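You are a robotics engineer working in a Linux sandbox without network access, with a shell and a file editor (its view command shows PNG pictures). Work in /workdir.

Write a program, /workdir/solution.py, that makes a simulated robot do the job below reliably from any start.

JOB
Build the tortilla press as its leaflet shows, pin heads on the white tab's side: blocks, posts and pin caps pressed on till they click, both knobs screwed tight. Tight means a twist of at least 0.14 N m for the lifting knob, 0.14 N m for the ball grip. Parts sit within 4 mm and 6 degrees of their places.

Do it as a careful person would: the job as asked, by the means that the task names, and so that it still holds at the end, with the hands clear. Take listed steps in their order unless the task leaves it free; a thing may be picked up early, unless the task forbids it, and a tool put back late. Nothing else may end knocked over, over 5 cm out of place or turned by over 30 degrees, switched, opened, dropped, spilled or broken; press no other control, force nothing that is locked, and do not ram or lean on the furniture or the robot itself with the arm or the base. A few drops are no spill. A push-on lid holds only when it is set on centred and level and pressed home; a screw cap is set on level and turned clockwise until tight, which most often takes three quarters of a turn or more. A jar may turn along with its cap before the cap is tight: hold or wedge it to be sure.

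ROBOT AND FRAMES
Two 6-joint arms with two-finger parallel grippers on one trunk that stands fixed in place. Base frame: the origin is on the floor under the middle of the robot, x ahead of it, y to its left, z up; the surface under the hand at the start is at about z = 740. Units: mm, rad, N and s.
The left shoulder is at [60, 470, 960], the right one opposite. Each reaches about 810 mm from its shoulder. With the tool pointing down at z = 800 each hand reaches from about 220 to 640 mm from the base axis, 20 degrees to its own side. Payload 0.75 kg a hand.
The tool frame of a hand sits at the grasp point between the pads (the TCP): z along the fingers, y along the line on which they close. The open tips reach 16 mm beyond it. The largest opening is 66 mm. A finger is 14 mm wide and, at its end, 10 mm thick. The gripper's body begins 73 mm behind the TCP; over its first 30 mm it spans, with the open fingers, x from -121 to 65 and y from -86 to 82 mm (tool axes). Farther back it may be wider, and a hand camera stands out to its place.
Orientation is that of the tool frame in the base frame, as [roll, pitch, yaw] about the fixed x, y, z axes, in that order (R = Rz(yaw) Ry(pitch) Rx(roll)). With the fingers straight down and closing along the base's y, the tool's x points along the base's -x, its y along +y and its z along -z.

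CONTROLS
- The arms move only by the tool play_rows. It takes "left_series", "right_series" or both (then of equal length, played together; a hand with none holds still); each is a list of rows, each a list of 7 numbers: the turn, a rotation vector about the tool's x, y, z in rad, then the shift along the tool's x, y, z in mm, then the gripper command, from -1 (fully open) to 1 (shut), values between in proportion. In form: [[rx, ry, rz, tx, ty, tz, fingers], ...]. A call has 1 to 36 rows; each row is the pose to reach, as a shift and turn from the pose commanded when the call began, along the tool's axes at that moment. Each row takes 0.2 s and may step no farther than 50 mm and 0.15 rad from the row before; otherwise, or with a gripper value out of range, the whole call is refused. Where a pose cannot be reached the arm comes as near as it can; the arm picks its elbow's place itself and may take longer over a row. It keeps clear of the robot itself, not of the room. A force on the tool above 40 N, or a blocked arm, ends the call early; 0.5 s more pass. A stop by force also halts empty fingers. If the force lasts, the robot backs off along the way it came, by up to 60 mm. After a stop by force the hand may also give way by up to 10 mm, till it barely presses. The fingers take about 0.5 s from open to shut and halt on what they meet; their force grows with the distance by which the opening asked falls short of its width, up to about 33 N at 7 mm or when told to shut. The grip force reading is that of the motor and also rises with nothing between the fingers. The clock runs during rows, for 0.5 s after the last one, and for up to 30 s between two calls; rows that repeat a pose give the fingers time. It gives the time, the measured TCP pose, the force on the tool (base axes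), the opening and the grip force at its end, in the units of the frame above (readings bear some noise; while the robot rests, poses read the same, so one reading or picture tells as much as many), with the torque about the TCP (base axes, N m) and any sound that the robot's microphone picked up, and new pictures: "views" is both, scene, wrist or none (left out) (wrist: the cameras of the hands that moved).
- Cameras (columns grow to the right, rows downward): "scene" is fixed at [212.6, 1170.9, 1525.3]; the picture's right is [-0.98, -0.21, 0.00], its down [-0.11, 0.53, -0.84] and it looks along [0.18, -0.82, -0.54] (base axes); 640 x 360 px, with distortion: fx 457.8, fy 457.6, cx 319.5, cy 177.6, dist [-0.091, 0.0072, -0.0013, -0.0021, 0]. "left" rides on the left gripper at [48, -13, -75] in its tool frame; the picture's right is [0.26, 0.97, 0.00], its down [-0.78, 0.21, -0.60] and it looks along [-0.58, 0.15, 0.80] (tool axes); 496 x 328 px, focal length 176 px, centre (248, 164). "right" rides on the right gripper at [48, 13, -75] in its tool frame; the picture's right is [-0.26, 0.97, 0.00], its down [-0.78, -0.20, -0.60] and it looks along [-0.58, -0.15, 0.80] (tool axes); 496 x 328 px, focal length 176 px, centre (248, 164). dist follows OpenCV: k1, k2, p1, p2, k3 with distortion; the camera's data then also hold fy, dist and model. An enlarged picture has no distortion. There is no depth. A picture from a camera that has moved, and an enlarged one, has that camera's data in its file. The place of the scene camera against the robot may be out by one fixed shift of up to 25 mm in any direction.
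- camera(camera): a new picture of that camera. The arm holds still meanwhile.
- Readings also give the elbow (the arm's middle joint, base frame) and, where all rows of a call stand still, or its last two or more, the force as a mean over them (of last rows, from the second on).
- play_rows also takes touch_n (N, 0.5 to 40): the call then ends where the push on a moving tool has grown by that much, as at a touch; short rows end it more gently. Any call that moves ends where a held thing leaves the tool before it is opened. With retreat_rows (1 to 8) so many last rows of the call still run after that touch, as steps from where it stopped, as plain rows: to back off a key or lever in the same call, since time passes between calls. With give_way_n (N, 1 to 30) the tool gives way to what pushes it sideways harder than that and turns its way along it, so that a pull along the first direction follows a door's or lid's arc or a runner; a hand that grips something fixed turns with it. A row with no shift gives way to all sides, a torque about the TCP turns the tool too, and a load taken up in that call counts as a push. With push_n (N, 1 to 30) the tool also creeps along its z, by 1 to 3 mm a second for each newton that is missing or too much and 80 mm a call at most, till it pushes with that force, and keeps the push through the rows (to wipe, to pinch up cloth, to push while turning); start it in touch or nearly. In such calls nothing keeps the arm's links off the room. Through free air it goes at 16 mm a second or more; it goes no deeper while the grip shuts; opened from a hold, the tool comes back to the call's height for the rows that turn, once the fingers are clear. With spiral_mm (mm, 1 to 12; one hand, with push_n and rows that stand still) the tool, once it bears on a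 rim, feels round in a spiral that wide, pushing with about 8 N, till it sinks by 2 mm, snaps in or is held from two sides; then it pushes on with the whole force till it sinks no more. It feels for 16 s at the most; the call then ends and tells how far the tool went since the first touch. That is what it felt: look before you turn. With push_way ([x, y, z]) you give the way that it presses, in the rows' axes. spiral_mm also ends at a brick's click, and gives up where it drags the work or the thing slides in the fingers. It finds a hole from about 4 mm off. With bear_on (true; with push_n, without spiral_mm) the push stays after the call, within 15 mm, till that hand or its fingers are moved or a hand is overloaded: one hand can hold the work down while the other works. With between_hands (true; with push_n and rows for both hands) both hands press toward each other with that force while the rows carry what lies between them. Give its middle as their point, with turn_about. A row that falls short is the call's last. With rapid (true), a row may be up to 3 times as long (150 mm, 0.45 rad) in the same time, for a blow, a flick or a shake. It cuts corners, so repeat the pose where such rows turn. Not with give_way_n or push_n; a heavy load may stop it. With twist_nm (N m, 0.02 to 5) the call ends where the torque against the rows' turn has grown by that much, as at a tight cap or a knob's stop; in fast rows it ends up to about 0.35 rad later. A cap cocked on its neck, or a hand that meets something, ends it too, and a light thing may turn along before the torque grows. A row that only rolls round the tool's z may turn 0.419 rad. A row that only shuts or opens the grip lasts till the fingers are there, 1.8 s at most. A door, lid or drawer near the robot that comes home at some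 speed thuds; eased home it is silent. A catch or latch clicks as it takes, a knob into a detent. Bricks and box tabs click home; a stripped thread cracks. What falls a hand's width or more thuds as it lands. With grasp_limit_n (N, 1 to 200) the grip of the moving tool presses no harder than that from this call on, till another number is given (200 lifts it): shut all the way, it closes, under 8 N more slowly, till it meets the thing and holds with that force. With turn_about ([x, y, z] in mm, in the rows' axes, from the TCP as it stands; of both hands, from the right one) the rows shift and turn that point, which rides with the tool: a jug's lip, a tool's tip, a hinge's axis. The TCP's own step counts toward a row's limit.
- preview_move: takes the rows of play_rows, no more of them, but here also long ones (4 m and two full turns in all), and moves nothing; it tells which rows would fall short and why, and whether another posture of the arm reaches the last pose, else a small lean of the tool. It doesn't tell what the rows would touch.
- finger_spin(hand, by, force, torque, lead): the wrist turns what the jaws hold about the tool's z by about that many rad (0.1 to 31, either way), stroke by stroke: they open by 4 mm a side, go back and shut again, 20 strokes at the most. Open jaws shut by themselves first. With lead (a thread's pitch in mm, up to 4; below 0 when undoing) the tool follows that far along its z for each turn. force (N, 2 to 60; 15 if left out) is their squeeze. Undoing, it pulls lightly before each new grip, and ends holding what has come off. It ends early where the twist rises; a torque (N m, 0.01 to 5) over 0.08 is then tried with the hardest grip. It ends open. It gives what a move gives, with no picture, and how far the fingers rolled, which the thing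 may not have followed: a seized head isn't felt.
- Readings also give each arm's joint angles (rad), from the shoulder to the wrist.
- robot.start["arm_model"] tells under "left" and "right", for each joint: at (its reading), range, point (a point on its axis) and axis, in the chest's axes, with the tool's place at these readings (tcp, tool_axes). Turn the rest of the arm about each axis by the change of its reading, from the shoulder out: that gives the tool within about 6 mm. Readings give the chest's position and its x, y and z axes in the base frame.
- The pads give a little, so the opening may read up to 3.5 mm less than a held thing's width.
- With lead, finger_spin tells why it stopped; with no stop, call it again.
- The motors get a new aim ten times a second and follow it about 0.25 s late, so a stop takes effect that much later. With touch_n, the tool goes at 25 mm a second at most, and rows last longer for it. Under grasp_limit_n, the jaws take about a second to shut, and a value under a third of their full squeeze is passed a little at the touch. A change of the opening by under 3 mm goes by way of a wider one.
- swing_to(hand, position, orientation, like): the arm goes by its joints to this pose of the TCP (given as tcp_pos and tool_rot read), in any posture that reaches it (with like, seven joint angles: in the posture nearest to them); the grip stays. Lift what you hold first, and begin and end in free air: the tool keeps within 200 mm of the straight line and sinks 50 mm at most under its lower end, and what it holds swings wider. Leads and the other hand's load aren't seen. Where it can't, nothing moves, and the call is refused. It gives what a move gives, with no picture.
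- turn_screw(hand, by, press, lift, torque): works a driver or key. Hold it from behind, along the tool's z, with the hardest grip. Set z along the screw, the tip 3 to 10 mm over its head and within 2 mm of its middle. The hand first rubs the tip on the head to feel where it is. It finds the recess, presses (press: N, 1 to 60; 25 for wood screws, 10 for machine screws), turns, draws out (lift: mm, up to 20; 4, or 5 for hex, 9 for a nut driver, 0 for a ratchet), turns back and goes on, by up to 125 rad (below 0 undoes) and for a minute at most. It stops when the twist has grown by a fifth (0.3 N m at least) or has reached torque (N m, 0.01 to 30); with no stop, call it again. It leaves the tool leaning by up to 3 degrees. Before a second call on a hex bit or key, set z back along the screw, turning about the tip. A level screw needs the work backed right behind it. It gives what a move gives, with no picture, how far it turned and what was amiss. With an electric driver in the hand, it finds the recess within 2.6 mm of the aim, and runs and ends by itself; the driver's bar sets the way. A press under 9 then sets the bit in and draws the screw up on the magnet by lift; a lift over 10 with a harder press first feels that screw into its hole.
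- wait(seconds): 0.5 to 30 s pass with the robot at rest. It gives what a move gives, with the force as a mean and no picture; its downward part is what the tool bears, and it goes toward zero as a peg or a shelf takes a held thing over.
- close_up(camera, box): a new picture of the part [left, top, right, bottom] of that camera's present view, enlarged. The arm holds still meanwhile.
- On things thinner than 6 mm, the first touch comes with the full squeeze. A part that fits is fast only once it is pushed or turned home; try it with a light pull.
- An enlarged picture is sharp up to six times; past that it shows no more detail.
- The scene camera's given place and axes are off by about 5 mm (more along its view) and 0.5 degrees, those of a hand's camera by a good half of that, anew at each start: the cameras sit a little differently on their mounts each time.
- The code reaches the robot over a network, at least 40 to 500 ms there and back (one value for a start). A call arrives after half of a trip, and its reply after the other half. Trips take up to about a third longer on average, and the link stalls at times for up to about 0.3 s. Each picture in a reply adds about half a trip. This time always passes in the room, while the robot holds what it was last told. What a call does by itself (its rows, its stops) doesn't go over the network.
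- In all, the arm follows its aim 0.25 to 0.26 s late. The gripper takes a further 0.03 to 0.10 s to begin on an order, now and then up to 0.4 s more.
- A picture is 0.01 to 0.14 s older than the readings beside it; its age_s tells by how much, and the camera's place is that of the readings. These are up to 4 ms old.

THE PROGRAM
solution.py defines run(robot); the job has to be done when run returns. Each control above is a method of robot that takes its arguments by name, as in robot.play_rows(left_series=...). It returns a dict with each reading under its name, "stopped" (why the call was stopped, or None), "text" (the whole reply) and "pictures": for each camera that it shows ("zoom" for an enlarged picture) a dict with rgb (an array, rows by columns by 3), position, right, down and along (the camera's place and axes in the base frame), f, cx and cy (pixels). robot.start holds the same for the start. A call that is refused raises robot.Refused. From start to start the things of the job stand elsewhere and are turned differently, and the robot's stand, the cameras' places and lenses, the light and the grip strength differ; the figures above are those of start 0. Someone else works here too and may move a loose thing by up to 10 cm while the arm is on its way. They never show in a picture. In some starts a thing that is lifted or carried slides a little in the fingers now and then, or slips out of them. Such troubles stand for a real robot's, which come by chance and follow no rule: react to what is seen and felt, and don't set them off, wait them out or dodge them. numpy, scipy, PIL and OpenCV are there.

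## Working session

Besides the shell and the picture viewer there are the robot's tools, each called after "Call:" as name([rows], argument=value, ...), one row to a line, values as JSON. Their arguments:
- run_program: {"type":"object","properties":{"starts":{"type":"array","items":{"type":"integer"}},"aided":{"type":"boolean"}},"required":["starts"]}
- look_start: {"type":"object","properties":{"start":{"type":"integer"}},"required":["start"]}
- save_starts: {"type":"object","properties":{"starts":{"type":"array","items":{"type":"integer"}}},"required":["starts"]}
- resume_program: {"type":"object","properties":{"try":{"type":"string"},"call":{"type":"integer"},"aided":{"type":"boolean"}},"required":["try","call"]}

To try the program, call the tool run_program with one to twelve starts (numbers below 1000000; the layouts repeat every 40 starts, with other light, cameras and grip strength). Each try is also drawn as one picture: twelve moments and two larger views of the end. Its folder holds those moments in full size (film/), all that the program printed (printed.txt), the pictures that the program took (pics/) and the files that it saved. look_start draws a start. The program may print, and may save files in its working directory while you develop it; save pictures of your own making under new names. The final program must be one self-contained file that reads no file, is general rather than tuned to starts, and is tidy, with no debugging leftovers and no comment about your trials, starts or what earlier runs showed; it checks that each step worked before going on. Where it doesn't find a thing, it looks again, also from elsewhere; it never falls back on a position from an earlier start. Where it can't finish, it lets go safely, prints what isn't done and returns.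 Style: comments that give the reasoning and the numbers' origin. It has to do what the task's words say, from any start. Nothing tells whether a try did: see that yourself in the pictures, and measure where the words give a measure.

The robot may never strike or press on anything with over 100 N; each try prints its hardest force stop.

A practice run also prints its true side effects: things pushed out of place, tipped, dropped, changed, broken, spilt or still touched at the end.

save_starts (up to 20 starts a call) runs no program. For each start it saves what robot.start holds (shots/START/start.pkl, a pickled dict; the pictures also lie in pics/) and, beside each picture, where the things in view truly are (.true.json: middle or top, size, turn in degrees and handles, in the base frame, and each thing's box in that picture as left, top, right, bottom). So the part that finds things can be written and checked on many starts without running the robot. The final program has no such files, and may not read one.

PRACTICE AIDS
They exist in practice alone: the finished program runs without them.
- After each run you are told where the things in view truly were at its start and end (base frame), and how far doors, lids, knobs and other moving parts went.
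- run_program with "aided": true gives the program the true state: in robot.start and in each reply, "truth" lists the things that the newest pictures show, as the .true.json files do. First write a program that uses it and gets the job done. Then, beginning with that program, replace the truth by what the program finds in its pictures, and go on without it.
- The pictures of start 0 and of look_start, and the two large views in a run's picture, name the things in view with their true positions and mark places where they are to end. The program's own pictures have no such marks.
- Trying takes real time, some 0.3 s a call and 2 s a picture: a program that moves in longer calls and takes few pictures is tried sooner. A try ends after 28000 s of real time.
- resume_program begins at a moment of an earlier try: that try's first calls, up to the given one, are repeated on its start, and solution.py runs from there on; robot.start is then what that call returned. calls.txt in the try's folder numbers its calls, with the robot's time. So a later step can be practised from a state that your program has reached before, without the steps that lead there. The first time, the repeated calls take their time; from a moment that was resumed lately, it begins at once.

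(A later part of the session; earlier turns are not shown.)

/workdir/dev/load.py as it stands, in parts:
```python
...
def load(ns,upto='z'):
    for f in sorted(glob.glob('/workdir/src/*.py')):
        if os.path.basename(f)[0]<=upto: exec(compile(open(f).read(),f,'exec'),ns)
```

```bash
cd /workdir; cat src/a_geom.py src/c_vision.py
```

```text
import itertools

import cv2
import numpy as np
from scipy.spatial import ConvexHull

# ----------------------------------------------------------------------------------------------
# Poses: 4 x 4 matrices, in mm and rad
# ----------------------------------------------------------------------------------------------
X, Y, Z = np.eye(3)
DEG = np.pi / 180


def unit(v):
    v = np.asarray(v, float)
    return v / np.maximum(np.linalg.norm(v, axis=-1, keepdims=True), 1e-12)


def rot(vector):
    return cv2.Rodrigues(np.asarray(vector, float))[0]


def rotvec(R):
    w = np.array([R[2, 1] - R[1, 2], R[0, 2] - R[2, 0], R[1, 0] - R[0, 1]]) / 2
    sin, cos = np.linalg.norm(w), (np.trace(R[:3, :3]) - 1) / 2
    if cos < -0.99:
        return cv2.Rodrigues(np.ascontiguousarray(R[:3, :3]))[0].ravel()
    return w * (np.arctan2(sin, cos) / sin if sin > 1e-9 else 1.0)


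def frame(R=None, p=(0, 0, 0)):
    T = np.eye(4)
    if R is not None:
        T[:3, :3] = R
    T[:3, 3] = p
    return T


def shift(x=0.0, y=0.0, z=0.0):
    return frame(None, (x, y, z))


def turn(vector):
    return frame(rot(vector))


def inv(T):
    return frame(T[:3, :3].T, -T[:3, :3].T @ T[:3, 3])


def apply(T, points):
    return np.asarray(points, float) @ T[:3, :3].T + T[:3, 3]


def moved(T, vector):
    """T shifted along the axes of the frame that it is given in."""
    return frame(T[:3, :3], T[:3, 3] + vector)


def square(R):
    u, _, vt = np.linalg.svd(np.asarray(R, float))
    return u @ vt


def between(A, B, share):
    return frame(A[:3, :3] @ rot(share * rotvec(A[:3, :3].T @ B[:3, :3])),
                 A[:3, 3] + share * (B[:3, 3] - A[:3, 3]))


def difference(A, B):
    """Shift and turn that take A to B, along the outer axes."""
    return np.r_[B[:3, 3] - A[:3, 3], rotvec(B[:3, :3] @ A[:3, :3].T)]


def wrap(angle, period=2 * np.pi):
    return (angle + period / 2) % period - period / 2


def yaw_of(T):
    return np.arctan2(T[1, 0] - T[0, 1], T[0, 0] + T[1, 1])


# ----------------------------------------------------------------------------------------------
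# Shapes: unions of convex pieces, with extra lines for holes and recesses
# ----------------------------------------------------------------------------------------------
class Piece:
    """The convex hull of some corners, grown by a radius that rounds its edges."""

    def __init__(self, corners, radius=0.0, colour=None, creases=True):
        corners = np.asarray(corners, float)
        hull = ConvexHull(corners)
        normals = hull.equations[:, :3]
        edges = []
        for face, (triangle, neighbours) in enumerate(zip(hull.simplices, hull.neighbors)):
            for k, other in enumerate(neighbours):
                if other > face and normals[face] @ normals[other] < 0.99999:
                    edges.append((triangle[k - 1], triangle[k - 2], face, other))
        a, b, first, second = np.array(edges).T
        self.corners, self.radius, self.colour = corners[hull.vertices], radius, colour
        self.starts, self.ends = corners[a], corners[b]
        self.first, self.second = normals[first], normals[second]
        self.sharp = creases & (np.sum(self.first * self.second, 1) < 0.5)
        planes = np.unique(hull.equations.round(5) + 0.0, axis=0)
        self.normals, self.offsets = planes[:, :3], radius - planes[:, 3]
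        self.middle = (corners.min(0) + corners.max(0)) / 2
        self.reach = np.linalg.norm(corners - self.middle, axis=1).max() + radius

    def distance(self, points):
        """Distance outside the piece (a lower bound beside its edges), negative inside."""
        return (points @ self.normals.T - self.offsets).max(-1)

    def hides(self, points, eye, grow):
        """Whether the line of sight from each point to the eye runs through the piece."""
        room = self.offsets + grow - points @ self.normals.T
        rate = (eye - points) @ self.normals.T
        with np.errstate(divide="ignore", invalid="ignore"):
            at = room / rate
        enters = np.where(rate < 0, at, 0).max(1).clip(0)
        leaves = np.where(rate >= 0, at, 1).min(1).clip(None, 1)
        return enters < leaves


def box(x, y, z, radius=0.0, colour=None, creases=True):
    spans = [(low + radius, high - radius) for low, high in (x, y, z)]
    return Piece(list(itertools.product(*spans)), radius, colour, creases)


def ring(radius, count=32, first=0.0, last=2 * np.pi):
    angles = np.linspace(first, last, count + 1)
    return radius * np.c_[np.cos(angles), np.sin(angles), np.zeros(count + 1)]


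def lathe(profile, place=np.eye(4), colour=None, sides=24, radius=0.0, creases=True):
    """A body of revolution about the z of place, from (radius, z) pairs."""
    # 1.006: a polygon of 24 sides is on average that much narrower than its circle.
    corners = np.vstack([ring(1.006 * r, sides)[:-1] + z * Z for r, z in profile])
    return Piece(apply(place, corners), radius, colour, creases)


class Shape:
    def __init__(self, pieces, lines=()):
        """lines: (points of a polyline, normal of the face that it is drawn on)."""
        self.pieces, self.lines = list(pieces), list(lines)
        self.corners = np.vstack([piece.corners for piece in self.pieces])
        self.middle = (self.corners.min(0) + self.corners.max(0)) / 2
        self.reach = np.linalg.norm(self.corners - self.middle, axis=1).max()

    def distance(self, points):
        return np.min([piece.distance(points) for piece in self.pieces], 0)

    def hides(self, points, eye, grow):
        hidden = np.zeros(len(points), bool)
        ways = unit(points - eye)
        for piece in self.pieces:
            near = np.linalg.norm(np.cross(ways, piece.middle - eye), axis=1) < piece.reach + grow + 1
            near &= ~hidden
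            if near.any():
                hidden[near] = piece.hides(points[near], eye, grow)
        return hidden

    def edges(self, eye):
        """The edges that face an eye: starts, ends, the way out of the outline (0 for an inner
        edge) and the index of the piece (-1 for a drawn line)."""
        found = []
        for index, piece in enumerate(self.pieces):
            sight = eye - piece.starts
            a, b = np.sum(piece.first * sight, 1), np.sum(piece.second * sight, 1)
            outline = (a > 0) != (b > 0)
            # An inner edge beside a face seen at a grazing angle merges with the outline.
            inner = piece.sharp & (np.minimum(a, b) > 0.1 * np.linalg.norm(sight, axis=1))
            take = outline | inner
            starts, ends = piece.starts[take], piece.ends[take]
            mean = unit(piece.first[take] + piece.second[take])
            out = unit(np.cross(ends - starts, sight[take]))
            out *= np.where(np.sum(out * mean, 1) < 0, -1, 1)[:, None] * outline[take, None]
            lift = piece.radius * np.where(outline[take, None], out, mean)
            found.append((starts + lift, ends + lift, out, np.full(len(out), index)))
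        for points, normal in self.lines:
            if unit(eye - points[0]) @ normal > 0.15:
                count = len(points) - 1
                found.append((points[:-1], points[1:], np.zeros((count, 3)), np.full(count, -1)))
        return [np.concatenate(column) for column in zip(*found)]
# ----------------------------------------------------------------------------------------------
# Fitting shapes to the edges in pictures
# ----------------------------------------------------------------------------------------------
# Brightness and two colour differences. The colours count double: shadows and wood grain are
# mostly steps in brightness, the outlines of the parts are steps in colour too.
OPPONENT = np.array([[0.33, 0.34, 0.33], [1.6, -1.6, 0.0], [0.8, 0.8, -1.6]], np.float32)

# The materials as Gaussians over (log R/G, log G/B, log G), with the table's own colour moved to
# TABLE_TINT: name, mean, standard deviations, correlations (first with second, first with third,
# second with third).
TABLE_TINT = np.array([0.19, 0.28])
MATERIALS = [
    ("table", (0.19, 0.28, 5.08), (0.03, 0.05, 0.25), (0.6, -0.4, -0.3)),
    ("dark", (0.34, 0.21, 4.3), (0.08, 0.11, 0.35), (0.85, 0.0, 0.0)),
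    ("oak", (0.39, 0.50, 4.65), (0.08, 0.12, 0.35), (0.7, -0.4, -0.3)),
    ("white", (0.04, 0.03, 5.3), (0.04, 0.05, 0.25), (0.5, 0.0, 0.0)),
    ("grey", (0.03, -0.02, 4.6), (0.08, 0.10, 0.4), (0.7, 0.0, 0.0)),
    ("black", (0.03, -0.02, 3.5), (0.11, 0.13, 0.4), (0.6, 0.0, 0.0)),
    ("green", (-0.55, 0.42, 4.4), (0.22, 0.14, 0.4), (-0.5, 0.0, 0.0)),
    ("red", (1.05, 0.05, 3.9), (0.25, 0.10, 0.4), (0.3, -0.5, 0.0)),
]
# What each kind of piece may look like.
LOOKS = {"dark": ("dark",), "oak": ("oak",), "dowel": ("table", "oak"), "white": ("white", "grey"),
         "steel": ("white", "grey", "black"), "black": ("black", "grey"), "green": ("green",),
         "red": ("red",), "table": ("table",)}


def log_colours(rgb):
    logs = np.log(np.asarray(rgb, np.float32) + 6)
    return np.stack([logs[..., 0] - logs[..., 1], logs[..., 1] - logs[..., 2], logs[..., 1]], -1)


def table_tint(rgb):
    """The colour cast of a camera, from the table's colour in a wide picture (mean shift)."""
    values, mode = log_colours(rgb[::3, ::3]).reshape(-1, 3), np.r_[TABLE_TINT, 5.1]
    for width in (1.6, 1.2, 1.0, 1.0, 1.0):
        weights = np.exp(-0.5 * (((values - mode) / (width * np.array([0.05, 0.08, 0.3]))) ** 2).sum(1))
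        mode = weights @ values / (weights.sum() + 1e-9)
    return mode[:2] - TABLE_TINT


class Picture:
    def __init__(self, data, tint=(0.0, 0.0)):
        self.rgb = np.asarray(data["rgb"], np.uint8)
        self.height, self.width = self.rgb.shape[:2]
        self.f, self.centre = data["f"], np.array([data["cx"], data["cy"]]) - 0.5
        self.read = frame(square(np.array([data["right"], data["down"], data["along"]]).T),
                          data["position"])
        smooth = cv2.GaussianBlur(self.rgb.astype(np.float32), (0, 0), 0.6)
        self.colours = smooth @ OPPONENT.T
        self.logs = log_colours(smooth) - np.float32([*tint, 0])
        self.steps, self.odds = None, None

    def looks(self, kind):
        """For each pixel the chance that it shows this kind of piece."""
        if self.odds is None:
            odds = {}
            for name, mean, deviations, (ab, ac, bc) in MATERIALS:
                cover = np.outer(deviations, deviations) * [[1, ab, ac], [ab, 1, bc], [ac, bc, 1]]
                whiten = np.linalg.inv(np.linalg.cholesky(cover)).astype(np.float32)
                far = (((self.logs - np.float32(mean)) @ whiten.T) ** 2) @ np.ones(3, np.float32)
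                # Student's t with 9 degrees of freedom: shadows and glare lie far out.
                odds[name] = odds.get(name, 0) + np.linalg.det(whiten) / (1 + far / 9) ** 6
            total = sum(odds.values()) + np.float32(0.02)
            self.odds = {look: sum(odds[name] for name in names) / total for look, names in LOOKS.items()}
        return self.odds[kind]

    def project(self, points):
        return self.f * points[..., :2] / np.maximum(points[..., 2:], 1.0) + self.centre

    def rays(self, pixels):
        flat = (np.asarray(pixels, float) - self.centre) / self.f
        return np.concatenate([flat, np.ones_like(flat[..., :1])], -1)

    def inside(self, pixels, margin=0):
        return ((pixels >= margin) & (pixels <= np.array([self.width, self.height]) - 1 - margin)).all(-1)

    def sample(self, image, pixels):
        flat = pixels.reshape(len(pixels), -1, 2).astype(np.float32)
        values = cv2.remap(image, flat, None, cv2.INTER_LINEAR, borderMode=cv2.BORDER_REPLICATE)
        return values.reshape(pixels.shape[:-1] + image.shape[2:])

    def step_maps(self):
        """For 8 directions: how strong a step across that direction each pixel shows (0 to 1)."""
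        if self.steps is None:
            smooth = cv2.GaussianBlur(self.colours, (0, 0), 0.7)
            level = cv2.GaussianBlur(smooth[..., 0], (0, 0), 2.0)[..., None] + 20
            du = cv2.Sobel(smooth, cv2.CV_32F, 1, 0, scale=1 / 8) / level
            dv = cv2.Sobel(smooth, cv2.CV_32F, 0, 1, scale=1 / 8) / level
            uu, uv, vv = (du * du).sum(-1), (du * dv).sum(-1), (dv * dv).sum(-1)
            self.steps = np.zeros((8,) + uu.shape, np.float32)
            for k in range(8):
                c, s = np.cos(k * np.pi / 8), np.sin(k * np.pi / 8)
                across = c * c * uu + 2 * c * s * uv + s * s * vv
                along = uu + vv - across
                strength = np.sqrt(np.maximum(across - 4 * along, 0))
                self.steps[k] = cv2.dilate(strength / (strength + 0.04), np.ones((3, 3)))
        return self.steps

    def find_steps(self, pixels, normals, kinds, span):
        """The four best steps within span pixels across each point: offsets and strengths. On an
        outline, a step counts in full only where the piece's colour ends at it."""
        offsets = np.arange(-span - 2, span + 3)
        tangents = normals[:, ::-1] * [1, -1]
        grid = (pixels[:, None, None] + offsets[:, None, None] * normals[:, None, None]
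                + np.array([-1.5, 0, 1.5])[:, None] * tangents[:, None, None])
        profile = self.sample(self.colours, grid).mean(2)
        slope = np.linalg.norm(profile[:, 2:] - profile[:, :-2], axis=-1) / 2
        before, peak, after = slope[:, :-2], slope[:, 1:-1], slope[:, 2:]
        level = (profile[:, :-4, 0] + profile[:, 4:, 0]) / 2 + 20
        strength = np.where((peak > before) & (peak >= after), peak / level, 0)
        at = offsets[2:-2] + np.clip((after - before) / (2 * (2 * peak - before - after) + 1e-6), -0.5, 0.5)
        strength = strength ** 2 / (strength ** 2 + 0.035 ** 2)
        for kind in set(kinds) - {""}:
            which = kinds == kind
            own = self.sample(self.looks(kind), grid[which]).mean(2)
            strength[which] *= 0.2 + 0.8 * np.clip(1.5 * (own[:, :-4] - own[:, 4:]), 0, 1)
        best = np.argsort(-strength, 1)[:, :4]
        return np.take_along_axis(at, best, 1), np.take_along_axis(strength, best, 1)


class Outline:
    """Points along the visible edges of a shape in one picture."""

    def __init__(self, picture, shape, pose, blockers=(), spacing=4.0, most=400):
        """pose and the blockers' poses are given in the camera's frame."""
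        eye = inv(pose)[:3, 3]
        starts, ends, out, piece = shape.edges(eye)
        a, b = apply(pose, starts), apply(pose, ends)
        length = np.linalg.norm(picture.project(a) - picture.project(b), axis=1)
        length = np.minimum(length, 3 * picture.width) * (np.maximum(a[:, 2], b[:, 2]) > 20)
        total = np.r_[0, np.cumsum(length)]
        along = np.arange(spacing / 2, total[-1], spacing)
        edge = np.searchsorted(total, along, "right") - 1
        share = (along - total[edge]) / length[edge]
        points = starts[edge] + share[:, None] * (ends - starts)[edge]
        seen = apply(pose, points)
        keep = np.flatnonzero((seen[:, 2] > 20) & picture.inside(picture.project(seen), 4))
        keep = keep[~shape.hides(points[keep] + 0.3 * out[edge[keep]], eye, -0.3)]
        for other, other_pose in blockers:
            back = inv(other_pose)
            keep = keep[~other.hides(apply(back, seen[keep]), back[:3, 3], getattr(other, "margin", -0.3))]
        if len(keep) > most:
            keep = keep[np.linspace(0, len(keep) - 1, most).astype(int)]
        edge = edge[keep]
        self.picture, self.points, self.piece = picture, points[keep], piece[edge]
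        self.ways, self.out = unit(ends - starts)[edge], out[edge]
        self.pixels = picture.project(seen[keep])
        tangents = unit(picture.project(apply(pose, self.points + 0.1 * self.ways)) - self.pixels)
        self.normals = tangents[:, ::-1] * [1, -1]
        outward = picture.project(apply(pose, self.points + 0.1 * self.out)) - self.pixels
        self.normals *= np.where(np.sum(outward * self.normals, 1) < 0, -1, 1)[:, None]
        self.outer = self.out.any(1)
        self.kinds = np.where(self.outer, np.array([p.colour or "" for p in shape.pieces])[self.piece], "")

    def best_shift(self, reach):
        """The shift in pixels, up to reach, that lays the outline best on the picture's steps."""
        maps = self.picture.step_maps()
        bins = np.round(np.arctan2(self.normals[:, 1], self.normals[:, 0]) / (np.pi / 8)).astype(int) % 8
        rim, size = reach + 4, 2 * reach + 1
        padded = np.pad(maps, ((0, 0), (rim, rim), (rim, rim)), constant_values=0.2)
        own = {kind: np.pad(self.picture.looks(kind), rim, mode="edge") for kind in set(self.kinds) - {""}}

        def window(image, pixel):
            u, v = np.round(pixel).astype(int) + 4
            return image[v:v + size, u:u + size]

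        score = np.zeros((size, size), np.float32)
        for k, pixel, normal, kind in zip(bins, self.pixels, self.normals, self.kinds):
            if kind:
                ends = window(own[kind], pixel - 3 * normal) - window(own[kind], pixel + 3 * normal)
                score += window(padded[k], pixel) * (0.2 + 0.8 * np.maximum(ends, 0))
            else:
                score += 0.4 * window(padded[k], pixel)
        score = cv2.GaussianBlur(score, (0, 0), 1.0)
        v, u = np.mgrid[-reach:reach + 1, -reach:reach + 1]
        best = np.argmax(score * (1 - 0.15 * (u * u + v * v) / reach ** 2))
        return np.array([u.flat[best], v.flat[best]], float)

    def rates(self, pose):
        """Pixels that each point moves in u and v for a shift and turn of the shape in its own axes."""
        seen = apply(pose, self.points)
        slope = np.zeros((len(seen), 2, 3))
        slope[:, 0, 0] = slope[:, 1, 1] = 1
        slope[:, :, 2] = -seen[:, :2] / seen[:, 2:]
        slope = (slope * (self.picture.f / seen[:, 2])[:, None, None]) @ pose[:3, :3]
        return np.concatenate([slope, np.cross(self.points[:, None], slope)], 2)


def nudged(pose, step):
    return pose @ frame(rot(step[3:]), step[:3])


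def own_difference(A, B):
    D = inv(A) @ B
    return np.r_[D[:3, 3], rotvec(D)]


class Fit:
    """The pose of a shape in the camera's frame, from pictures taken at one place.

    spread is the covariance of the guess, as a shift and turn in the shape's own axes.
    support is the share of the visible outline that found its edge."""

    def __init__(self, pictures, shape, guess, spread, blockers=(), start=None, slide=True):
        self.pose = guess if start is None else start
        self.support, self.count, self.spread = 0.0, 0, spread
        weight = np.linalg.inv(spread)
        widest = sorted(pictures, key=lambda picture: picture.f)[:1]
        if slide:
            self.slide(widest[0], shape, spread, blockers)
        for used, span, widths in ((widest, 20, (12, 8, 5)), (pictures, 9, (4, 2.5, 1.5)),
                                   (pictures, 4, (1.5, 1.0, 0.8))):
            self.outlines = [Outline(picture, shape, self.pose, blockers) for picture in used]
            self.outlines = [outline for outline in self.outlines if len(outline.points)]
            self.count = sum(len(outline.points) for outline in self.outlines)
            if self.count < 8:
                self.support = 0.0
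                continue
            found = [o.picture.find_steps(o.pixels, o.normals, o.kinds, span) for o in self.outlines]
            offsets, strengths = (np.vstack(column) for column in zip(*found))
            rates = np.vstack([np.einsum("nk,nkj->nj", o.normals, o.rates(self.pose)) for o in self.outlines])
            trust = np.concatenate([np.where(o.outer, 1.0, 0.5) for o in self.outlines])
            prior, step = own_difference(guess, self.pose), np.zeros(6)
            for width in np.repeat(widths, 3):
                misses = offsets - (rates @ step)[:, None]
                odds = strengths * np.exp(-0.5 * (misses / width) ** 2)
                shares = odds / (odds.sum(1, keepdims=True) + 0.1)
                # Neighbouring points err alike: 8 of them are worth one independent reading.
                worth = trust / (8 * (0.5 * width) ** 2)
                information = (rates.T * (shares.sum(1) * worth)) @ rates + weight
                step = np.linalg.solve(information, rates.T @ ((shares * offsets).sum(1) * worth) - weight @ prior)
            self.pose, self.spread = nudged(self.pose, step), np.linalg.inv(information)
            self.hits = (strengths * np.exp(-0.5 * (misses / 1.5) ** 2)).max(1)
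            self.support = float(np.average(self.hits, weights=trust))
        off = own_difference(guess, self.pose)
        self.surprise = float(np.sqrt(off @ weight @ off))

    def slide(self, picture, shape, spread, blockers):
        """A first, wide search: the outline slides over the picture as a whole."""
        outline = Outline(picture, shape, self.pose, blockers, most=200)
        if len(outline.points) < 8:
            return
        rates = outline.rates(self.pose).mean(0)
        pixel_spread = rates @ spread @ rates.T
        reach = int(np.clip(3 * np.sqrt(np.linalg.eigvalsh(pixel_spread)[-1]), 4, 90))
        gain = spread @ rates.T @ np.linalg.inv(pixel_spread + 0.01 * np.eye(2))
        self.pose = nudged(self.pose, gain @ outline.best_shift(reach))


def carried(spread, T):
    """A covariance of shifts and turns in one frame, as seen in a frame that stands at T in it."""
    R, p = T[:3, :3], T[:3, 3]
    A = np.zeros((6, 6))
    A[:3, :3] = A[3:, 3:] = R.T
    A[:3, 3:] = R.T @ np.cross(np.eye(3), p).T
    return A @ spread @ A.T


def spread_of(shifts, degrees):
    return np.diag(np.r_[np.ones(3) * shifts, np.ones(3) * degrees * DEG] ** 2)
```

```bash
cd /workdir; for f in dev/load.py dev/vz.py dev/ex.py dev/an2.py dev/an4.py dev/an10.py solution.py layouts.py mont.py; do echo "#### $f"; cat $f; done; python3 layouts.py
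```

```text
#### dev/load.py
"""Loads the source sections into one namespace, as the built program has them."""
import glob,os
def source(upto='z'):
    return '\n\n'.join(open(f).read() for f in sorted(glob.glob('/workdir/src/*.py')) if os.path.basename(f)[0]<=upto)
def load(ns,upto='z'):
    for f in sorted(glob.glob('/workdir/src/*.py')):
        if os.path.basename(f)[0]<=upto: exec(compile(open(f).read(),f,'exec'),ns)
#### dev/vz.py
import sys,pickle,glob,json; sys.path[:0]=['/workdir/dev','/workdir']
import load; load.load(globals())
from mont import mont
np.set_printoptions(precision=2,suppress=True,linewidth=200)
def draw(pic,items,blockers=(),k=2,crop=None):
    im=cv2.resize(pic.rgb,None,fx=k,fy=k,interpolation=cv2.INTER_CUBIC)
    for n,(shape,pose) in enumerate(items):
        o=Outline(pic,shape,pose,blockers,spacing=3,most=3000)
        for (u,v),out in zip(o.pixels,o.outer):
            cv2.circle(im,(int(((u+.5)*k-.5)*16),int(((v+.5)*k-.5)*16)),12,[(0,255,0),(255,0,255),(0,255,255),(255,255,0)][n%4] if out else (80,160,255),-1,cv2.LINE_AA,4)
    return im
def rpose(r,h):
    a,b,c=r[h+'_tool_rot']; return frame(rot(c*Z)@rot(b*Y)@rot(a*X),r[h+'_tcp_pos'])
def true_pose(t):
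    return frame(rot(t['yaw']*DEG*Z),[t['centre'][0],t['centre'][1],t['foot_top_z'][0]])
def shapefit(make,p0,data,free=None,iters=4,span=5,verbose=True,sig=None):
    """data: list of [pics,pose,spread,blockers]; joint fit of shape parameters and poses"""
    p=dict(p0); free=free or list(p)
    for it in range(iters):
        shape=make(**p); H=np.zeros((len(free),)*2); g=np.zeros(len(free)); sup=[]
        alts=[make(**{**p,k:p[k]+0.2}) for k in free]
        for d in data:
            pics,pose,spread,bl=d
            f=Fit(pics,shape,pose,spread,bl,slide=False); d[1]=pose=f.pose; sup.append(f.support)
            if f.support<0.3: continue
            A=[];b=[];w=[]
            for pic in pics:
                o=Outline(pic,shape,pose,bl,spacing=2,most=2000)
                if len(o.points)<5: continue
                off,st=pic.find_steps(o.pixels,o.normals,o.kinds,span if it<2 else 3)
                od=st*np.exp(-.5*(off/(span/1.5 if it<2 else 1.2))**2); i=od.argmax(1); n=np.arange(len(i))
                cols=[]
                for alt in alts:
                    s,e,out,pc=alt.edges(inv(pose)[:3,3]); s=pic.project(apply(pose,s)); e=pic.project(apply(pose,e))
                    dv=e-s; t=np.clip(((o.pixels[:,None]-s)*dv).sum(-1)/((dv*dv).sum(-1)+1e-9),0,1); c=s+t[...,None]*dv-o.pixels[:,None]
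                    dist=np.linalg.norm(c,axis=-1)+20*np.abs(o.normals@unit(dv).T)+100*(pc[None]!=o.piece[:,None]); j=dist.argmin(1)
                    cols.append(np.where(dist[n,j]<8,(c[n,j]*o.normals).sum(1)/0.2,0))
                A.append(np.c_[np.einsum('nk,nkj->nj',o.normals,o.rates(pose)),np.array(cols).T]); b.append(off[n,i]); w.append(od[n,i]/(od[n,i]+.1)/8)
            A=np.vstack(A);b=np.concatenate(b);w=np.concatenate(w)
            M=(A.T*w)@A; v=(A.T*w)@b; M[:6,:6]+=np.linalg.inv(spread); S=M[6:,:6]@np.linalg.inv(M[:6,:6])
            H+=M[6:,6:]-S@M[:6,6:]; g+=v[6:]-S@v[:6]
        H+=np.eye(len(free))*0.5
        st=np.linalg.solve(H,g)
        for k,s in zip(free,st): p[k]+=s
    if verbose: print(' '.join(f'{k}={p[k]:.2f}({s:.2f})' for k,s in zip(free,np.sqrt(np.diag(np.linalg.inv(H))))),'support',np.round(np.percentile(sup,[0,25,50,100]),2))
    return p

def classes(pic):
    col={'table':(230,210,150),'dark':(110,40,110),'oak':(255,130,0),'white':(255,255,255),'black':(30,30,30),'green':(0,200,0),'red':(255,0,0)}
    return np.clip(sum(pic.looks(k)[...,None]*np.array(c) for k,c in col.items()),0,255).astype(np.uint8)
#### dev/ex.py
"""exploration helpers"""
import numpy as np, pickle, time
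from scipy.spatial.transform import Rotation as Rot
np.set_printoptions(precision=3,suppress=True,linewidth=200)
def rv(v): return Rot.from_rotvec(v).as_matrix()
def logR(R): return Rot.from_matrix(R).as_rotvec()
def Rx(a): return rv([a,0,0])
def Ry(a): return rv([0,a,0])
def Rz(a): return rv([0,0,a])
DOWN=np.diag([-1.,1,-1])
def T(R=np.eye(3),p=(0,0,0)):
    M=np.eye(4);M[:3,:3]=R;M[:3,3]=p;return M
def inv(M): return T(M[:3,:3].T,-M[:3,:3].T@M[:3,3])
def pose(r,h): return T(Rot.from_euler('xyz',r[h+'_tool_rot']).as_matrix(),r[h+'_tcp_pos'])
def campose(p): 
    R=np.array([p['right'],p['down'],p['along']]).T
    u,_,vt=np.linalg.svd(R)
    return T(u@vt,p['position'])
J=[0,1,3,4,5,6]
class Kin:
    def __init__(s,start,h):
        m=start['arm_model'][h]; c=np.array(start['chest position']); 
        s.at=np.array(m['at'])[J]; s.pt=np.array(m['point'])[J]+c; s.ax=np.array(m['axis'])[J]; s.ax/=np.linalg.norm(s.ax,axis=1)[:,None]
        s.range=np.array(m['range'])[J]
        R=np.array(m['tool_axes']).T; u,_,vt=np.linalg.svd(R)
        s.M=T(u@vt,np.array(m['tcp'])+c)
    def fk(s,q,full=False):
        A=np.eye(4); ax=[];pt=[];As=[]
        for j in range(6):
            ax.append(A[:3,:3]@s.ax[j]); pt.append(A[:3,:3]@s.pt[j]+A[:3,3])
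            R=rv(s.ax[j]*(q[j]-s.at[j])); A=A@T(R,s.pt[j]-R@s.pt[j]); As.append(A)
        M=A@s.M
        if not full: return M
        ax=np.array(ax);pt=np.array(pt)
        return M,np.vstack([np.cross(ax,M[:3,3]-pt).T,ax.T]),ax,pt,As
    def ik(s,M,q):
        q=np.array(q,float)
        for i in range(40):
            F,Jm=s.fk(q,True)[:2]
            e=np.r_[M[:3,3]-F[:3,3],logR(M[:3,:3]@F[:3,:3].T)*200]; Jm=Jm.copy();Jm[3:]*=200
            d=np.linalg.solve(Jm.T@Jm+1e-1*np.eye(6),Jm.T@e)
            q+=d*min(1,0.4/max(1e-9,abs(d).max()))
            if abs(d).max()<1e-6:break
        return q
class Ex:
    def __init__(s,robot):
        s.r=robot; s.last=robot.start; s.cmd={}; s.grip={'left':-1,'right':-1}; s.log=[]
        s.kin={h:Kin(robot.start,h) for h in ('left','right')} if 'arm_model' in robot.start else None
    def rec(s,r,what):
        if 'clock' in r: s.last=r
        s.log.append(dict(what=what,cmd={k:v.copy() for k,v in s.cmd.items()},r={k:v for k,v in r.items() if k!='text'}))
    def save(s): pickle.dump(dict(start={k:v for k,v in s.r.start.items()},log=s.log),open('log.pkl','wb'))
    def swing(s,h,M):
        r=s.r.swing_to(hand=h,position=list(map(float,M[:3,3])),orientation=list(map(float,Rot.from_matrix(M[:3,:3]).as_euler('xyz'))))
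        s.cmd[h]=M.copy(); s.rec(r,'swing '+h); return r
    def rows(s,h,Ms,grip=None,**k):
        if grip is not None: s.grip[h]=grip
        rows=[]
        for M in Ms:
            D=inv(s.cmd[h])@M; rows.append([float(x) for x in (*logR(D[:3,:3]),*D[:3,3],s.grip[h])])
        r=s.r.play_rows(**{h+'_series':rows},**k); s.cmd[h]=Ms[-1].copy(); s.rec(r,'rows '+h)
        if r['stopped']: print('STOPPED',r['stopped'])
        return r
    def move(s,h,M,step=30,hold=1,**k):
        A=s.cmd[h]; w=logR(A[:3,:3].T@M[:3,:3]); d=M[:3,3]-A[:3,3]
        n=max(1,int(np.ceil(max(np.linalg.norm(w)/0.13,np.linalg.norm(d)/step))))
        return s.rows(h,[T(A[:3,:3]@rv(w*i/n),A[:3,3]+d*i/n) for i in range(1,n+1)]+[M]*hold,**k)
    def mount(s,h):
        return inv(pose(s.r.start,h))@campose(s.r.start['pictures'][h])
    def cam(s,h): return pose(s.last,h)@s.mount(h)
    def pic(s,h,tag=''):
        r=s.r.camera(camera=h); s.rec(r,'pic '+h+' '+tag); return r['pictures'][h]
    def zoom(s,h,pt,z,tag=''):
        p=s.r.start['pictures'][h]; H,W=p['rgb'].shape[:2]
        C=s.cam(h) if h!='scene' else campose(p)
        x=(inv(C)@np.r_[pt,1])[:3]; u=p['cx']+p['f']*x[0]/x[2]; v=p['cy']+p['f']*x[1]/x[2]
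        w,hh=W/z/2,H/z/2; u=np.clip(u,w,W-w); v=np.clip(v,hh,H-hh)
        r=s.r.close_up(camera=h,box=[float(u-w),float(v-hh),float(u+w),float(v+hh)]); s.rec(r,'zoom '+h+' '+tag); return r['pictures']['zoom']
    def things(s,name):
        return [t for t in s.truth if t['name']==name]
#### dev/an2.py
import sys; sys.path.insert(0,'/workdir/dev')
from ex import *
import glob
class Nom(Kin):
    def __init__(s,h):
        sg=1 if h=='left' else -1
        s.at=np.zeros(6); y=470*sg
        s.pt=np.array([[60,y,960],[60,y,960],[119.55,y,1260],[119.55,y,1560],[119.55,y,1560],[119.55,y,1560.]])
        s.ax=np.array([[0,0,-sg],[0,1,0],[0,1,0],[0,0,-sg],[0,1,0],[0,0,-sg]],float)
        s.M=T(np.eye(3),[119.55,y,1759.8])
if __name__=='__main__':
  allrows=[]
  for d in sorted(glob.glob('runs/007_*')):
    L=pickle.load(open(d+'/log.pkl','rb'))
    for h in ('left','right'):
        k=Nom(h); rows=[];df=[]
        for i,l in enumerate(L['log']):
            if l['what']=='rows '+h and h+'_mean force' in l['r']:
                r=l['r']; q=np.array(r[h+'_joint angles'])[J]; P=pose(r,h)
                q=k.ik(P,q); qc=k.ik(l['cmd'][h],q); df.append(q-np.array(r[h+'_joint angles'])[J])
                F,Jm,ax,pt,As=k.fk(q,True); Jm=Jm.copy(); Jm[:3]/=1000
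                tau=Jm.T@np.r_[r[h+'_mean force'],r[h+'_torque']]
                g=lambda p:np.cross(p-pt,[0,0,-1e-3])
                # levers of unit weights
                W=pt[4]; 
                mom=lambda v:ax@np.cross(v,[0,0,-1.])
                reg=np.array([mom(As[1][:3,2]),mom(As[1][:3,0]),mom(As[2][:3,2]),mom(F[:3,2]),mom(F[:3,0]),mom(F[:3,1])]).T
                rows.append((qc-q,tau,reg,q))
        allrows+=rows
        print(d,h,np.std(df,0)*1000)
        e=np.array([r[0] for r in rows]);tau=np.array([r[1] for r in rows])
  e=np.array([r[0] for r in allrows]);tau=np.array([r[1] for r in allrows]);reg=np.array([r[2] for r in allrows]);q=np.array([r[3] for r in allrows])
  ok=q[:,2]>0.5
  for j,cols in enumerate([[],[0,1,2,3,4],[2,3,4],[3,4],[3,4],[4]]):
    A=np.c_[tau[:,j],reg[:,j][:,cols]][ok]; c,*_=np.linalg.lstsq(A,e[ok,j],rcond=None)
    print(j,'K',-1/c[0],'coef*1000',c[1:]*1000,'res*1000',np.std(A@c-e[ok,j])*1000,'tau pct',np.percentile(tau[ok,j],[2,10,25,50,75,90,98]))
#### dev/an4.py
from vz import *
def base(L=115,W=75,H=20,r=1.,xa=80,xb=104,xc=80,xd=104,yp=19,yh=30,dr=2.9,dt=1.8,dz=28,dh=31):
    ps=[box((-L,L),(-W,W),(0,H),r,'dark')]
    for x,y in [(xa,yp),(xb,yp),(-xc,yh),(-xd,yh)]:
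        for s in (1,-1): ps.append(lathe([(dr,H-1),(dr,dz),(dt,dh)],shift(x,s*y),'dowel',creases=False))
    return Shape(ps)
def fingers(gap):
    ps=[Piece([(x*w,s*(gap/2+t),z) for x in(-1,1) for (w,t,z) in [(7,0,16),(7,10,16),(16,0,-40),(16,45,-40)]]) for s in (1,-1)]
    s=Shape(ps); s.margin=4; return s
if __name__=='__main__':
  S=base(); data=[];meta=[]
  for d in sorted(glob.glob('runs/007_*')):
    L=pickle.load(open(d+'/log.pkl','rb')); B=true_pose([t for t in L['start']['truth'] if t['name']=='press base'][0])
    for i,l in enumerate(L['log']):
        if l['what'].startswith('zoom'):
            h=l['what'].split()[1]; pic=Picture(l['r']['pictures']['zoom'],table_tint(L['start']['pictures'][h]['rgb'])); r=L['log'][i-1]['r']; tool=rpose(r,h)
            g=inv(pic.read)@B; sp=carried(spread_of(5,4),inv(tool)@B); bl=[(fingers(66),inv(pic.read)@tool)]
            f=Fit([pic],S,g,sp,bl); f=Fit([pic],S,g,sp,bl,start=f.pose,slide=False); pic.steps=None; pic.odds={k:pic.odds[k] for k in ('dark','dowel')}
            data.append([[pic],f.pose,sp,bl]); meta.append((d,h,r,B,f.support))
  print(np.round([m[-1] for m in meta],2))
  mont([draw(d[0][0],[(S,d[1])],d[3],k=1) for d in data[:36:3]],'v/a.png',4)
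  keep=[i for i,m in enumerate(meta) if m[-1]>0.6]; data=[data[i] for i in keep]; meta=[meta[i] for i in keep]
  p=shapefit(base,dict(L=115,W=75,H=20,xa=80,xc=80,yp=19,yh=30,dr=2.9,dt=1.8,dz=28,dh=31),data[::2],iters=3)
  pickle.dump([(m[:4],d[0][0].read,d[1]) for m,d in zip(meta,data)],open('v/basefits.pkl','wb'))
#### dev/an10.py
from vz import *
def fing(gap,xa=8,xb=-1.5,t=1.5,xc=19,xd=-13,yi=3.5,yo=19,zr=-20,xe=19):
    ps=[Piece([(xa,s*gap/2,16),(xb,s*gap/2,16),(xa,s*(gap/2+t),16),(xb,s*(gap/2+t),16),(xc,s*(gap/2+yi),zr),(xd,s*(gap/2+yi),zr),(xe,s*(gap/2+yo),zr),(xd,s*(gap/2+yo),zr)],colour='black',creases=False) for s in (1,-1)]
    return Shape(ps)
CUT=Shape([box((-60,30),(-90,90),(-60,-14))]); CUT.margin=0
if __name__=='__main__':
  L=pickle.load(open(glob.glob('runs/010*')[0]+'/log.pkl','rb'))
  zs=[(l,L['log'][i-1]['r']) for i,l in enumerate(L['log']) if l['what'].startswith('zoom')]
  ims=[]
  p0=dict(xa=8,xb=-1.5,t=1.5,xc=19,xd=-13,yi=3.5,yo=19,xe=19)
  from scipy.optimize import least_squares
  D=[]
  for i in (0,1,2,4,5,6):
    l,r=zs[i]; h=l['what'].split()[1]; pic=Picture(l['r']['pictures']['zoom'],table_tint(L['start']['pictures'][h]['rgb']))
    g=inv(pic.read)@rpose(r,h); gap=r[h+'_finger_gap']
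    f=Fit([pic],fing(gap),g,spread_of(4,.3),[(CUT,g)]); print(own_difference(g,f.pose),f.support)
    ims.append(draw(pic,[(fing(gap),f.pose)],[(CUT,g)],k=1)); D.append((pic,gap,f.pose))
  mont(ims,'v/a.png',3,1.3)
#### solution.py
import sys; sys.path.insert(0,'/workdir/dev')
from ex import *
from an2 import Nom
def run(robot):
    e=Ex(robot)
    e.swing('left',T(DOWN,[380,330,950])); e.swing('right',T(DOWN,[380,-300,950]))
    for h,p in (('left',[450,270,850]),('right',[450,-100,880])):
        e.move(h,T(DOWN,p))
        for g in (-1,-0.3,0.4,1):
            e.move(h,T(DOWN,p),grip=g,hold=4); print(e.last[h+'_finger_gap'])
            e.zoom(h,(pose(e.last,h)@[0,0,8,1])[:3],2.8,'finger')
        e.move(h,T(DOWN,[380,330 if h=='left' else -300,1000]),grip=-1)
    # right camera looks at the left gripper
    mt=e.mount('right')
    Rc=np.array([[1,0,0],[0,0,-1],[0,1,0.]]).T  # looks along +y
    Rc=Rx(-0.35)@Rc
    Rt=Rc@mt[:3,:3].T
    Rt=Rx(0.9)@Rz(np.pi/2)@DOWN
    e.swing('right',T(Rt,[380,-30,960]))
    C=e.cam('right'); print(C)
    P=np.array([380,190,950.])
    for a in (0,0.8,1.57,-0.8,-1.57):
        e.move('left',T(Rz(a)@DOWN,P)) if a!=-0.8 else (e.move('left',T(DOWN,P)),e.move('left',T(Rz(a)@DOWN,P)))
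        e.zoom('right',P+[0,0,70],1.0,'body'); e.zoom('right',P+[0,0,30],2.2,'body')
    e.save()
#### layouts.py
import json,glob,collections
for i in range(20):
    d={}
    for c in ('scene','left','right'):
        for t in json.load(open(f'shots/{i}/pics/000_{c}.true.json'))['things']:
            d[(t['name'],tuple(t['centre']))]=t['yaw']
    print(i,'; '.join(f"{k[0].split()[-1] if k[0]!='pressing disc' else 'disc'} {k[1][0]:.0f},{k[1][1]:.0f},{v:.0f}" for k,v in sorted(d.items()) if k[0] not in('long pin','short pin','pin cap')))
#### mont.py
import sys
from PIL import Image, ImageDraw
def mont(files,out,cols=3,scale=1.0,labels=None):
    ims=[Image.open(f).convert('RGB') if isinstance(f,str) else Image.fromarray(f) for f in files]
    ims=[i.resize((int(i.width*scale),int(i.height*scale)),Image.LANCZOS) for i in ims]
    w=max(i.width for i in ims);h=max(i.height for i in ims)
    rows=(len(ims)+cols-1)//cols
    M=Image.new('RGB',(w*cols,h*rows))
    for k,i in enumerate(ims):
        M.paste(i,(w*(k%cols),h*(k//cols)))
        l=labels[k] if labels else (files[k][-30:] if isinstance(files[k],str) else str(k))
        ImageDraw.Draw(M).text((w*(k%cols)+2,h*(k//cols)+2),l,fill=(255,255,0))
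    M.save(out)
if __name__=='__main__':
    mont(sys.argv[4:],sys.argv[1],int(sys.argv[2]),float(sys.argv[3]))
0 grip 429,-183,23; block 449,-32,87; block 651,-144,-23; post 306,-100,25; post 401,-62,-91; knob 358,-156,95; rest 529,-99,-90; base 390,134,-94; lever 555,131,-101; disc 525,363,-85; plate 347,360,88
1 grip 532,-211,-7; block 383,-176,-19; block 669,-144,-136; post 320,-92,16; post 411,-67,36; knob 387,-126,28; rest 525,-110,-90; base 401,105,-91; lever 541,111,-104; disc 520,375,-91; plate 347,388,-86; leaflet 776,173,-87
2 grip 436,-188,-103; block 283,18,103; block 404,-83,118; post 371,-185,-57; post 523,32,-58; knob 343,-65,166; rest 525,-110,-90; base 405,98,-91; lever 636,-66,90; disc 548,320,11; plate 356,393,-83
3 grip 380,-95,43; block 363,-193,71; block 419,-209,-41; post 295,-44,59; post 642,-175,6; knob 300,-112,-52; rest 537,-112,-82; base 406,100,-91; lever 547,164,-87; disc 599,410,-109; plate 360,367,-80
4 grip 361,-193,118; block 300,-56,-57; block 371,-109,-17; post 601,-198,90; post 619,-29,-113; knob 292,2,50; rest 492,-102,-96; base 428,129,93; lever 573,167,-89; disc 561,402,178; plate 363,374,-80
5 grip 372,-186,115; block 295,-54,-64; block 307,-125,-58; post 283,46,-73; post 608,9,29; knob 356,-51,37; rest 561,-129,-77; base 395,115,-90; lever 570,146,63; disc 547,371,-89; plate 366,378,-82
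6 grip 320,-209,-160; block 322,-62,84; block 409,-208,-168; post 564,73,-85; post 636,-173,65; knob 394,-107,31; rest 494,-111,-92; base 378,107,-90; lever 520,104,-89; disc 553,392,-89; plate 349,334,-84; leaflet 751,120,-88
7 grip 492,-212,75; block 289,-20,-88; block 348,-51,-12; post 396,-166,73; post 616,-126,54; knob 361,-113,84; rest 525,-110,-90; base 418,113,-92; lever 556,181,-90; disc 673,372,87; plate 410,391,-89
8 grip 649,-183,100; block 319,-148,45; block 427,-186,-180; post 434,-97,-90; post 482,51,-104; knob 380,-80,34; rest 551,-99,-84; base 357,122,90; lever 571,105,-96; disc 536,365,7; plate 355,385,-84; leaflet 781,82,-90
9 grip 393,-217,128; block 317,56,-76; block 326,-92,54; post 483,-215,-62; post 605,-45,-131; knob 391,-121,177; rest 502,-100,-99; base 427,119,-89; lever 596,101,-114; disc 551,355,-105; plate 344,384,-95
10 grip 370,-89,-63; block 370,-164,57; block 464,-66,-106; post 446,-138,160; post 456,-186,150; knob 336,-226,-90; rest 584,-131,-85; base 451,108,-92; lever 606,109,-105; disc 594,344,154; plate 405,352,-98
11 grip 383,-74,35; block 446,-66,0; block 548,62,45; post 480,-118,5; post 615,-204,49; knob 555,-206,120; rest 582,-95,-86; base 354,96,-94; lever 493,113,-95; disc 586,365,-91; plate 360,346,-76
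12 grip 662,-153,102; block 337,-212,-145; block 570,-84,95; post 273,-190,-82; post 343,-129,-99; knob 556,-236,-11; rest 440,-165,-83; base 352,48,-92; lever 494,92,-74; disc 499,290,-90; plate 328,335,-88; leaflet 719,113,-88
13 grip 537,-161,92; block 411,-91,113; block 550,106,84; post 312,-109,165; post 514,157,-171; knob 335,-166,28; rest 525,-60,-90; base 379,157,-101; lever 616,63,-94; disc 587,465,99; plate 365,422,-86
14 grip 589,-65,-16; block 413,-104,-174; block 498,157,-147; post 376,-4,-84; post 499,278,94; knob 290,-77,-76; rest 495,7,-88; base 353,224,-85; lever 560,212,-93; disc 549,440,-90; plate 374,466,-95; leaflet 754,178,-89
15 grip 579,-60,14; block 348,-42,-148; block 351,-87,-169; post 584,139,-145; post 585,79,166; knob 272,-64,154; rest 475,-60,-90; base 352,147,-85; lever 476,150,-91; disc 505,401,-81; plate 314,388,-81; leaflet 722,187,-89
16 grip 355,-73,141; block 303,4,49; block 428,21,16; post 286,303,-86; post 422,-64,-90; knob 291,-100,-74; rest 545,-18,-72; base 395,215,-90; lever 567,206,-69; disc 555,430,-83; plate 369,482,-96; leaflet 767,180,-89
17 grip 321,-204,152; block 338,-70,26; block 508,19,114; post 377,-151,171; post 406,-83,33; knob 542,-216,82; rest 527,-104,-105; base 372,122,-91; lever 577,121,-86; disc 590,350,-10; plate 359,391,-80; leaflet 765,26,-90
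18 grip 644,-74,-27; block 355,109,80; block 417,73,-34; post 428,-38,109; post 645,151,105; knob 347,-2,-109; rest 575,40,-90; base 421,276,-90; lever 582,285,-81; disc 655,534,179; plate 426,520,74
19 grip 319,-134,24; block 298,-57,97; block 625,-128,-59; post 419,-116,-157; post 565,-216,-88; knob 305,69,75; rest 525,-110,-90; base 435,104,-95; lever 582,130,-90; disc 568,406,2; plate 383,374,-93
```

View /workdir/start0/pics/000_scene.png

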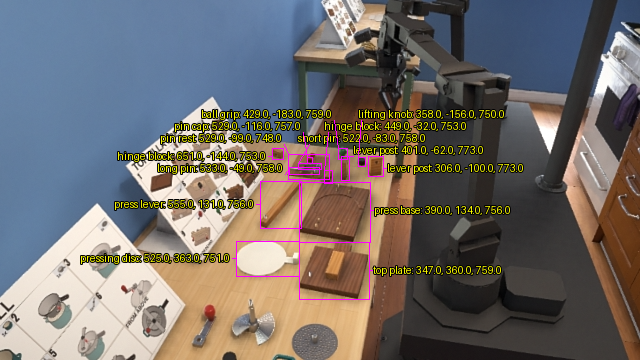

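```bash
cd /workdir; ls runs/006_start1/pics | grep png | tr '\n' ' '; python3 - <<'E'
import pickle,glob
for d in ('runs/005_start1','runs/004_start1','runs/006_start1'):
    try:
        L=pickle.load(open(d+'/log.pkl','rb'))
        print(d,[(i,l['what']) for i,l in enumerate(L['log']) if l['what'].startswith(('zoom','pic'))])
    except Exception as e: print(d,e)
E
ls v; ls runs/00[2345]*/pics | grep png | tr '\n' ' '
```

```text
000_left.png 000_right.png 000_scene.png 004_zoom.png 005_zoom.png 006_zoom.png 008_zoom.png 009_zoom.png 011_zoom.png 012_zoom.png 014_zoom.png 015_zoom.png 018_zoom.png 019_zoom.png 020_zoom.png 022_zoom.png 023_zoom.png 026_zoom.png 027_zoom.png 029_zoom.png 031_zoom.png 032_zoom.png 033_zoom.png 036_zoom.png 038_zoom.png 039_zoom.png 040_zoom.png 042_zoom.png 043_zoom.png 046_zoom.png 049_zoom.png 050_zoom.png 052_zoom.png 055_right.png 057_right.png 059_right.png runs/005_start1 [Errno 2] No such file or directory: 'runs/005_start1/log.pkl'
runs/004_start1 [Errno 2] No such file or directory: 'runs/004_start1/log.pkl'
runs/006_start1 [(3, 'zoom left base'), (4, 'zoom left base'), (5, 'zoom left dowelsL'), (6, 'zoom left dowelsR'), (7, 'zoom left notch'), (9, 'zoom left base2'), (10, 'zoom left base2'), (12, 'zoom left dowelsL2'), (13, 'zoom left dowelsL2'), (15, 'zoom left lever'), (16, 'zoom left leverL'), (17, 'zoom left leverR'), (19, 'zoom left disc'), (20, 'zoom left tab'), (22, 'zoom left disc2'), (23, 'zoom left disc2'), (25, 'zoom left plate'), (27, 'zoom left plate2'), (28, 'zoom left tongue'), (29, 'zoom left stud'), (31, 'zoom right rest'), (33, 'zoom right rest2'), (34, 'zoom right caps'), (35, 'zoom right tips'), (37, 'zoom right rest3'), (38, 'zoom right caps2'), (40, 'zoom right ball'), (42, 'zoom right post'), (43, 'zoom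 right knob'), (45, 'zoom right block'), (47, 'pic right open'), (49, 'pic right half'), (51, 'pic right shut')]
a.png
b.png
basefits.pkl
000_left.png 000_right.png 000_scene.png 000_left.png 000_right.png 000_scene.png 001_zoom.png 002_zoom.png 000_left.png 000_right.png 000_scene.png 001_zoom.png 002_zoom.png 003_zoom.png 004_zoom.png 005_zoom.png 006_zoom.png 007_zoom.png 008_zoom.png 000_left.png 000_right.png 000_scene.png 073_right.png 074_right.png 075_zoom.png 076_zoom.png 077_zoom.png 
```

```bash
cd /workdir; python3 mont.py v/a.png 4 0.9 $(ls runs/006_start1/pics/*zoom.png | head -16); python3 mont.py v/b.png 4 0.9 $(ls runs/006_start1/pics/*zoom.png | tail -14) runs/006_start1/pics/055_right.png runs/006_start1/pics/057_right.png;  python3 mont.py v/c.png 2 1.0 runs/005_start1/pics/07*zoom.png runs/005_start1/pics/074_right.png
```

```text
(no output)
```

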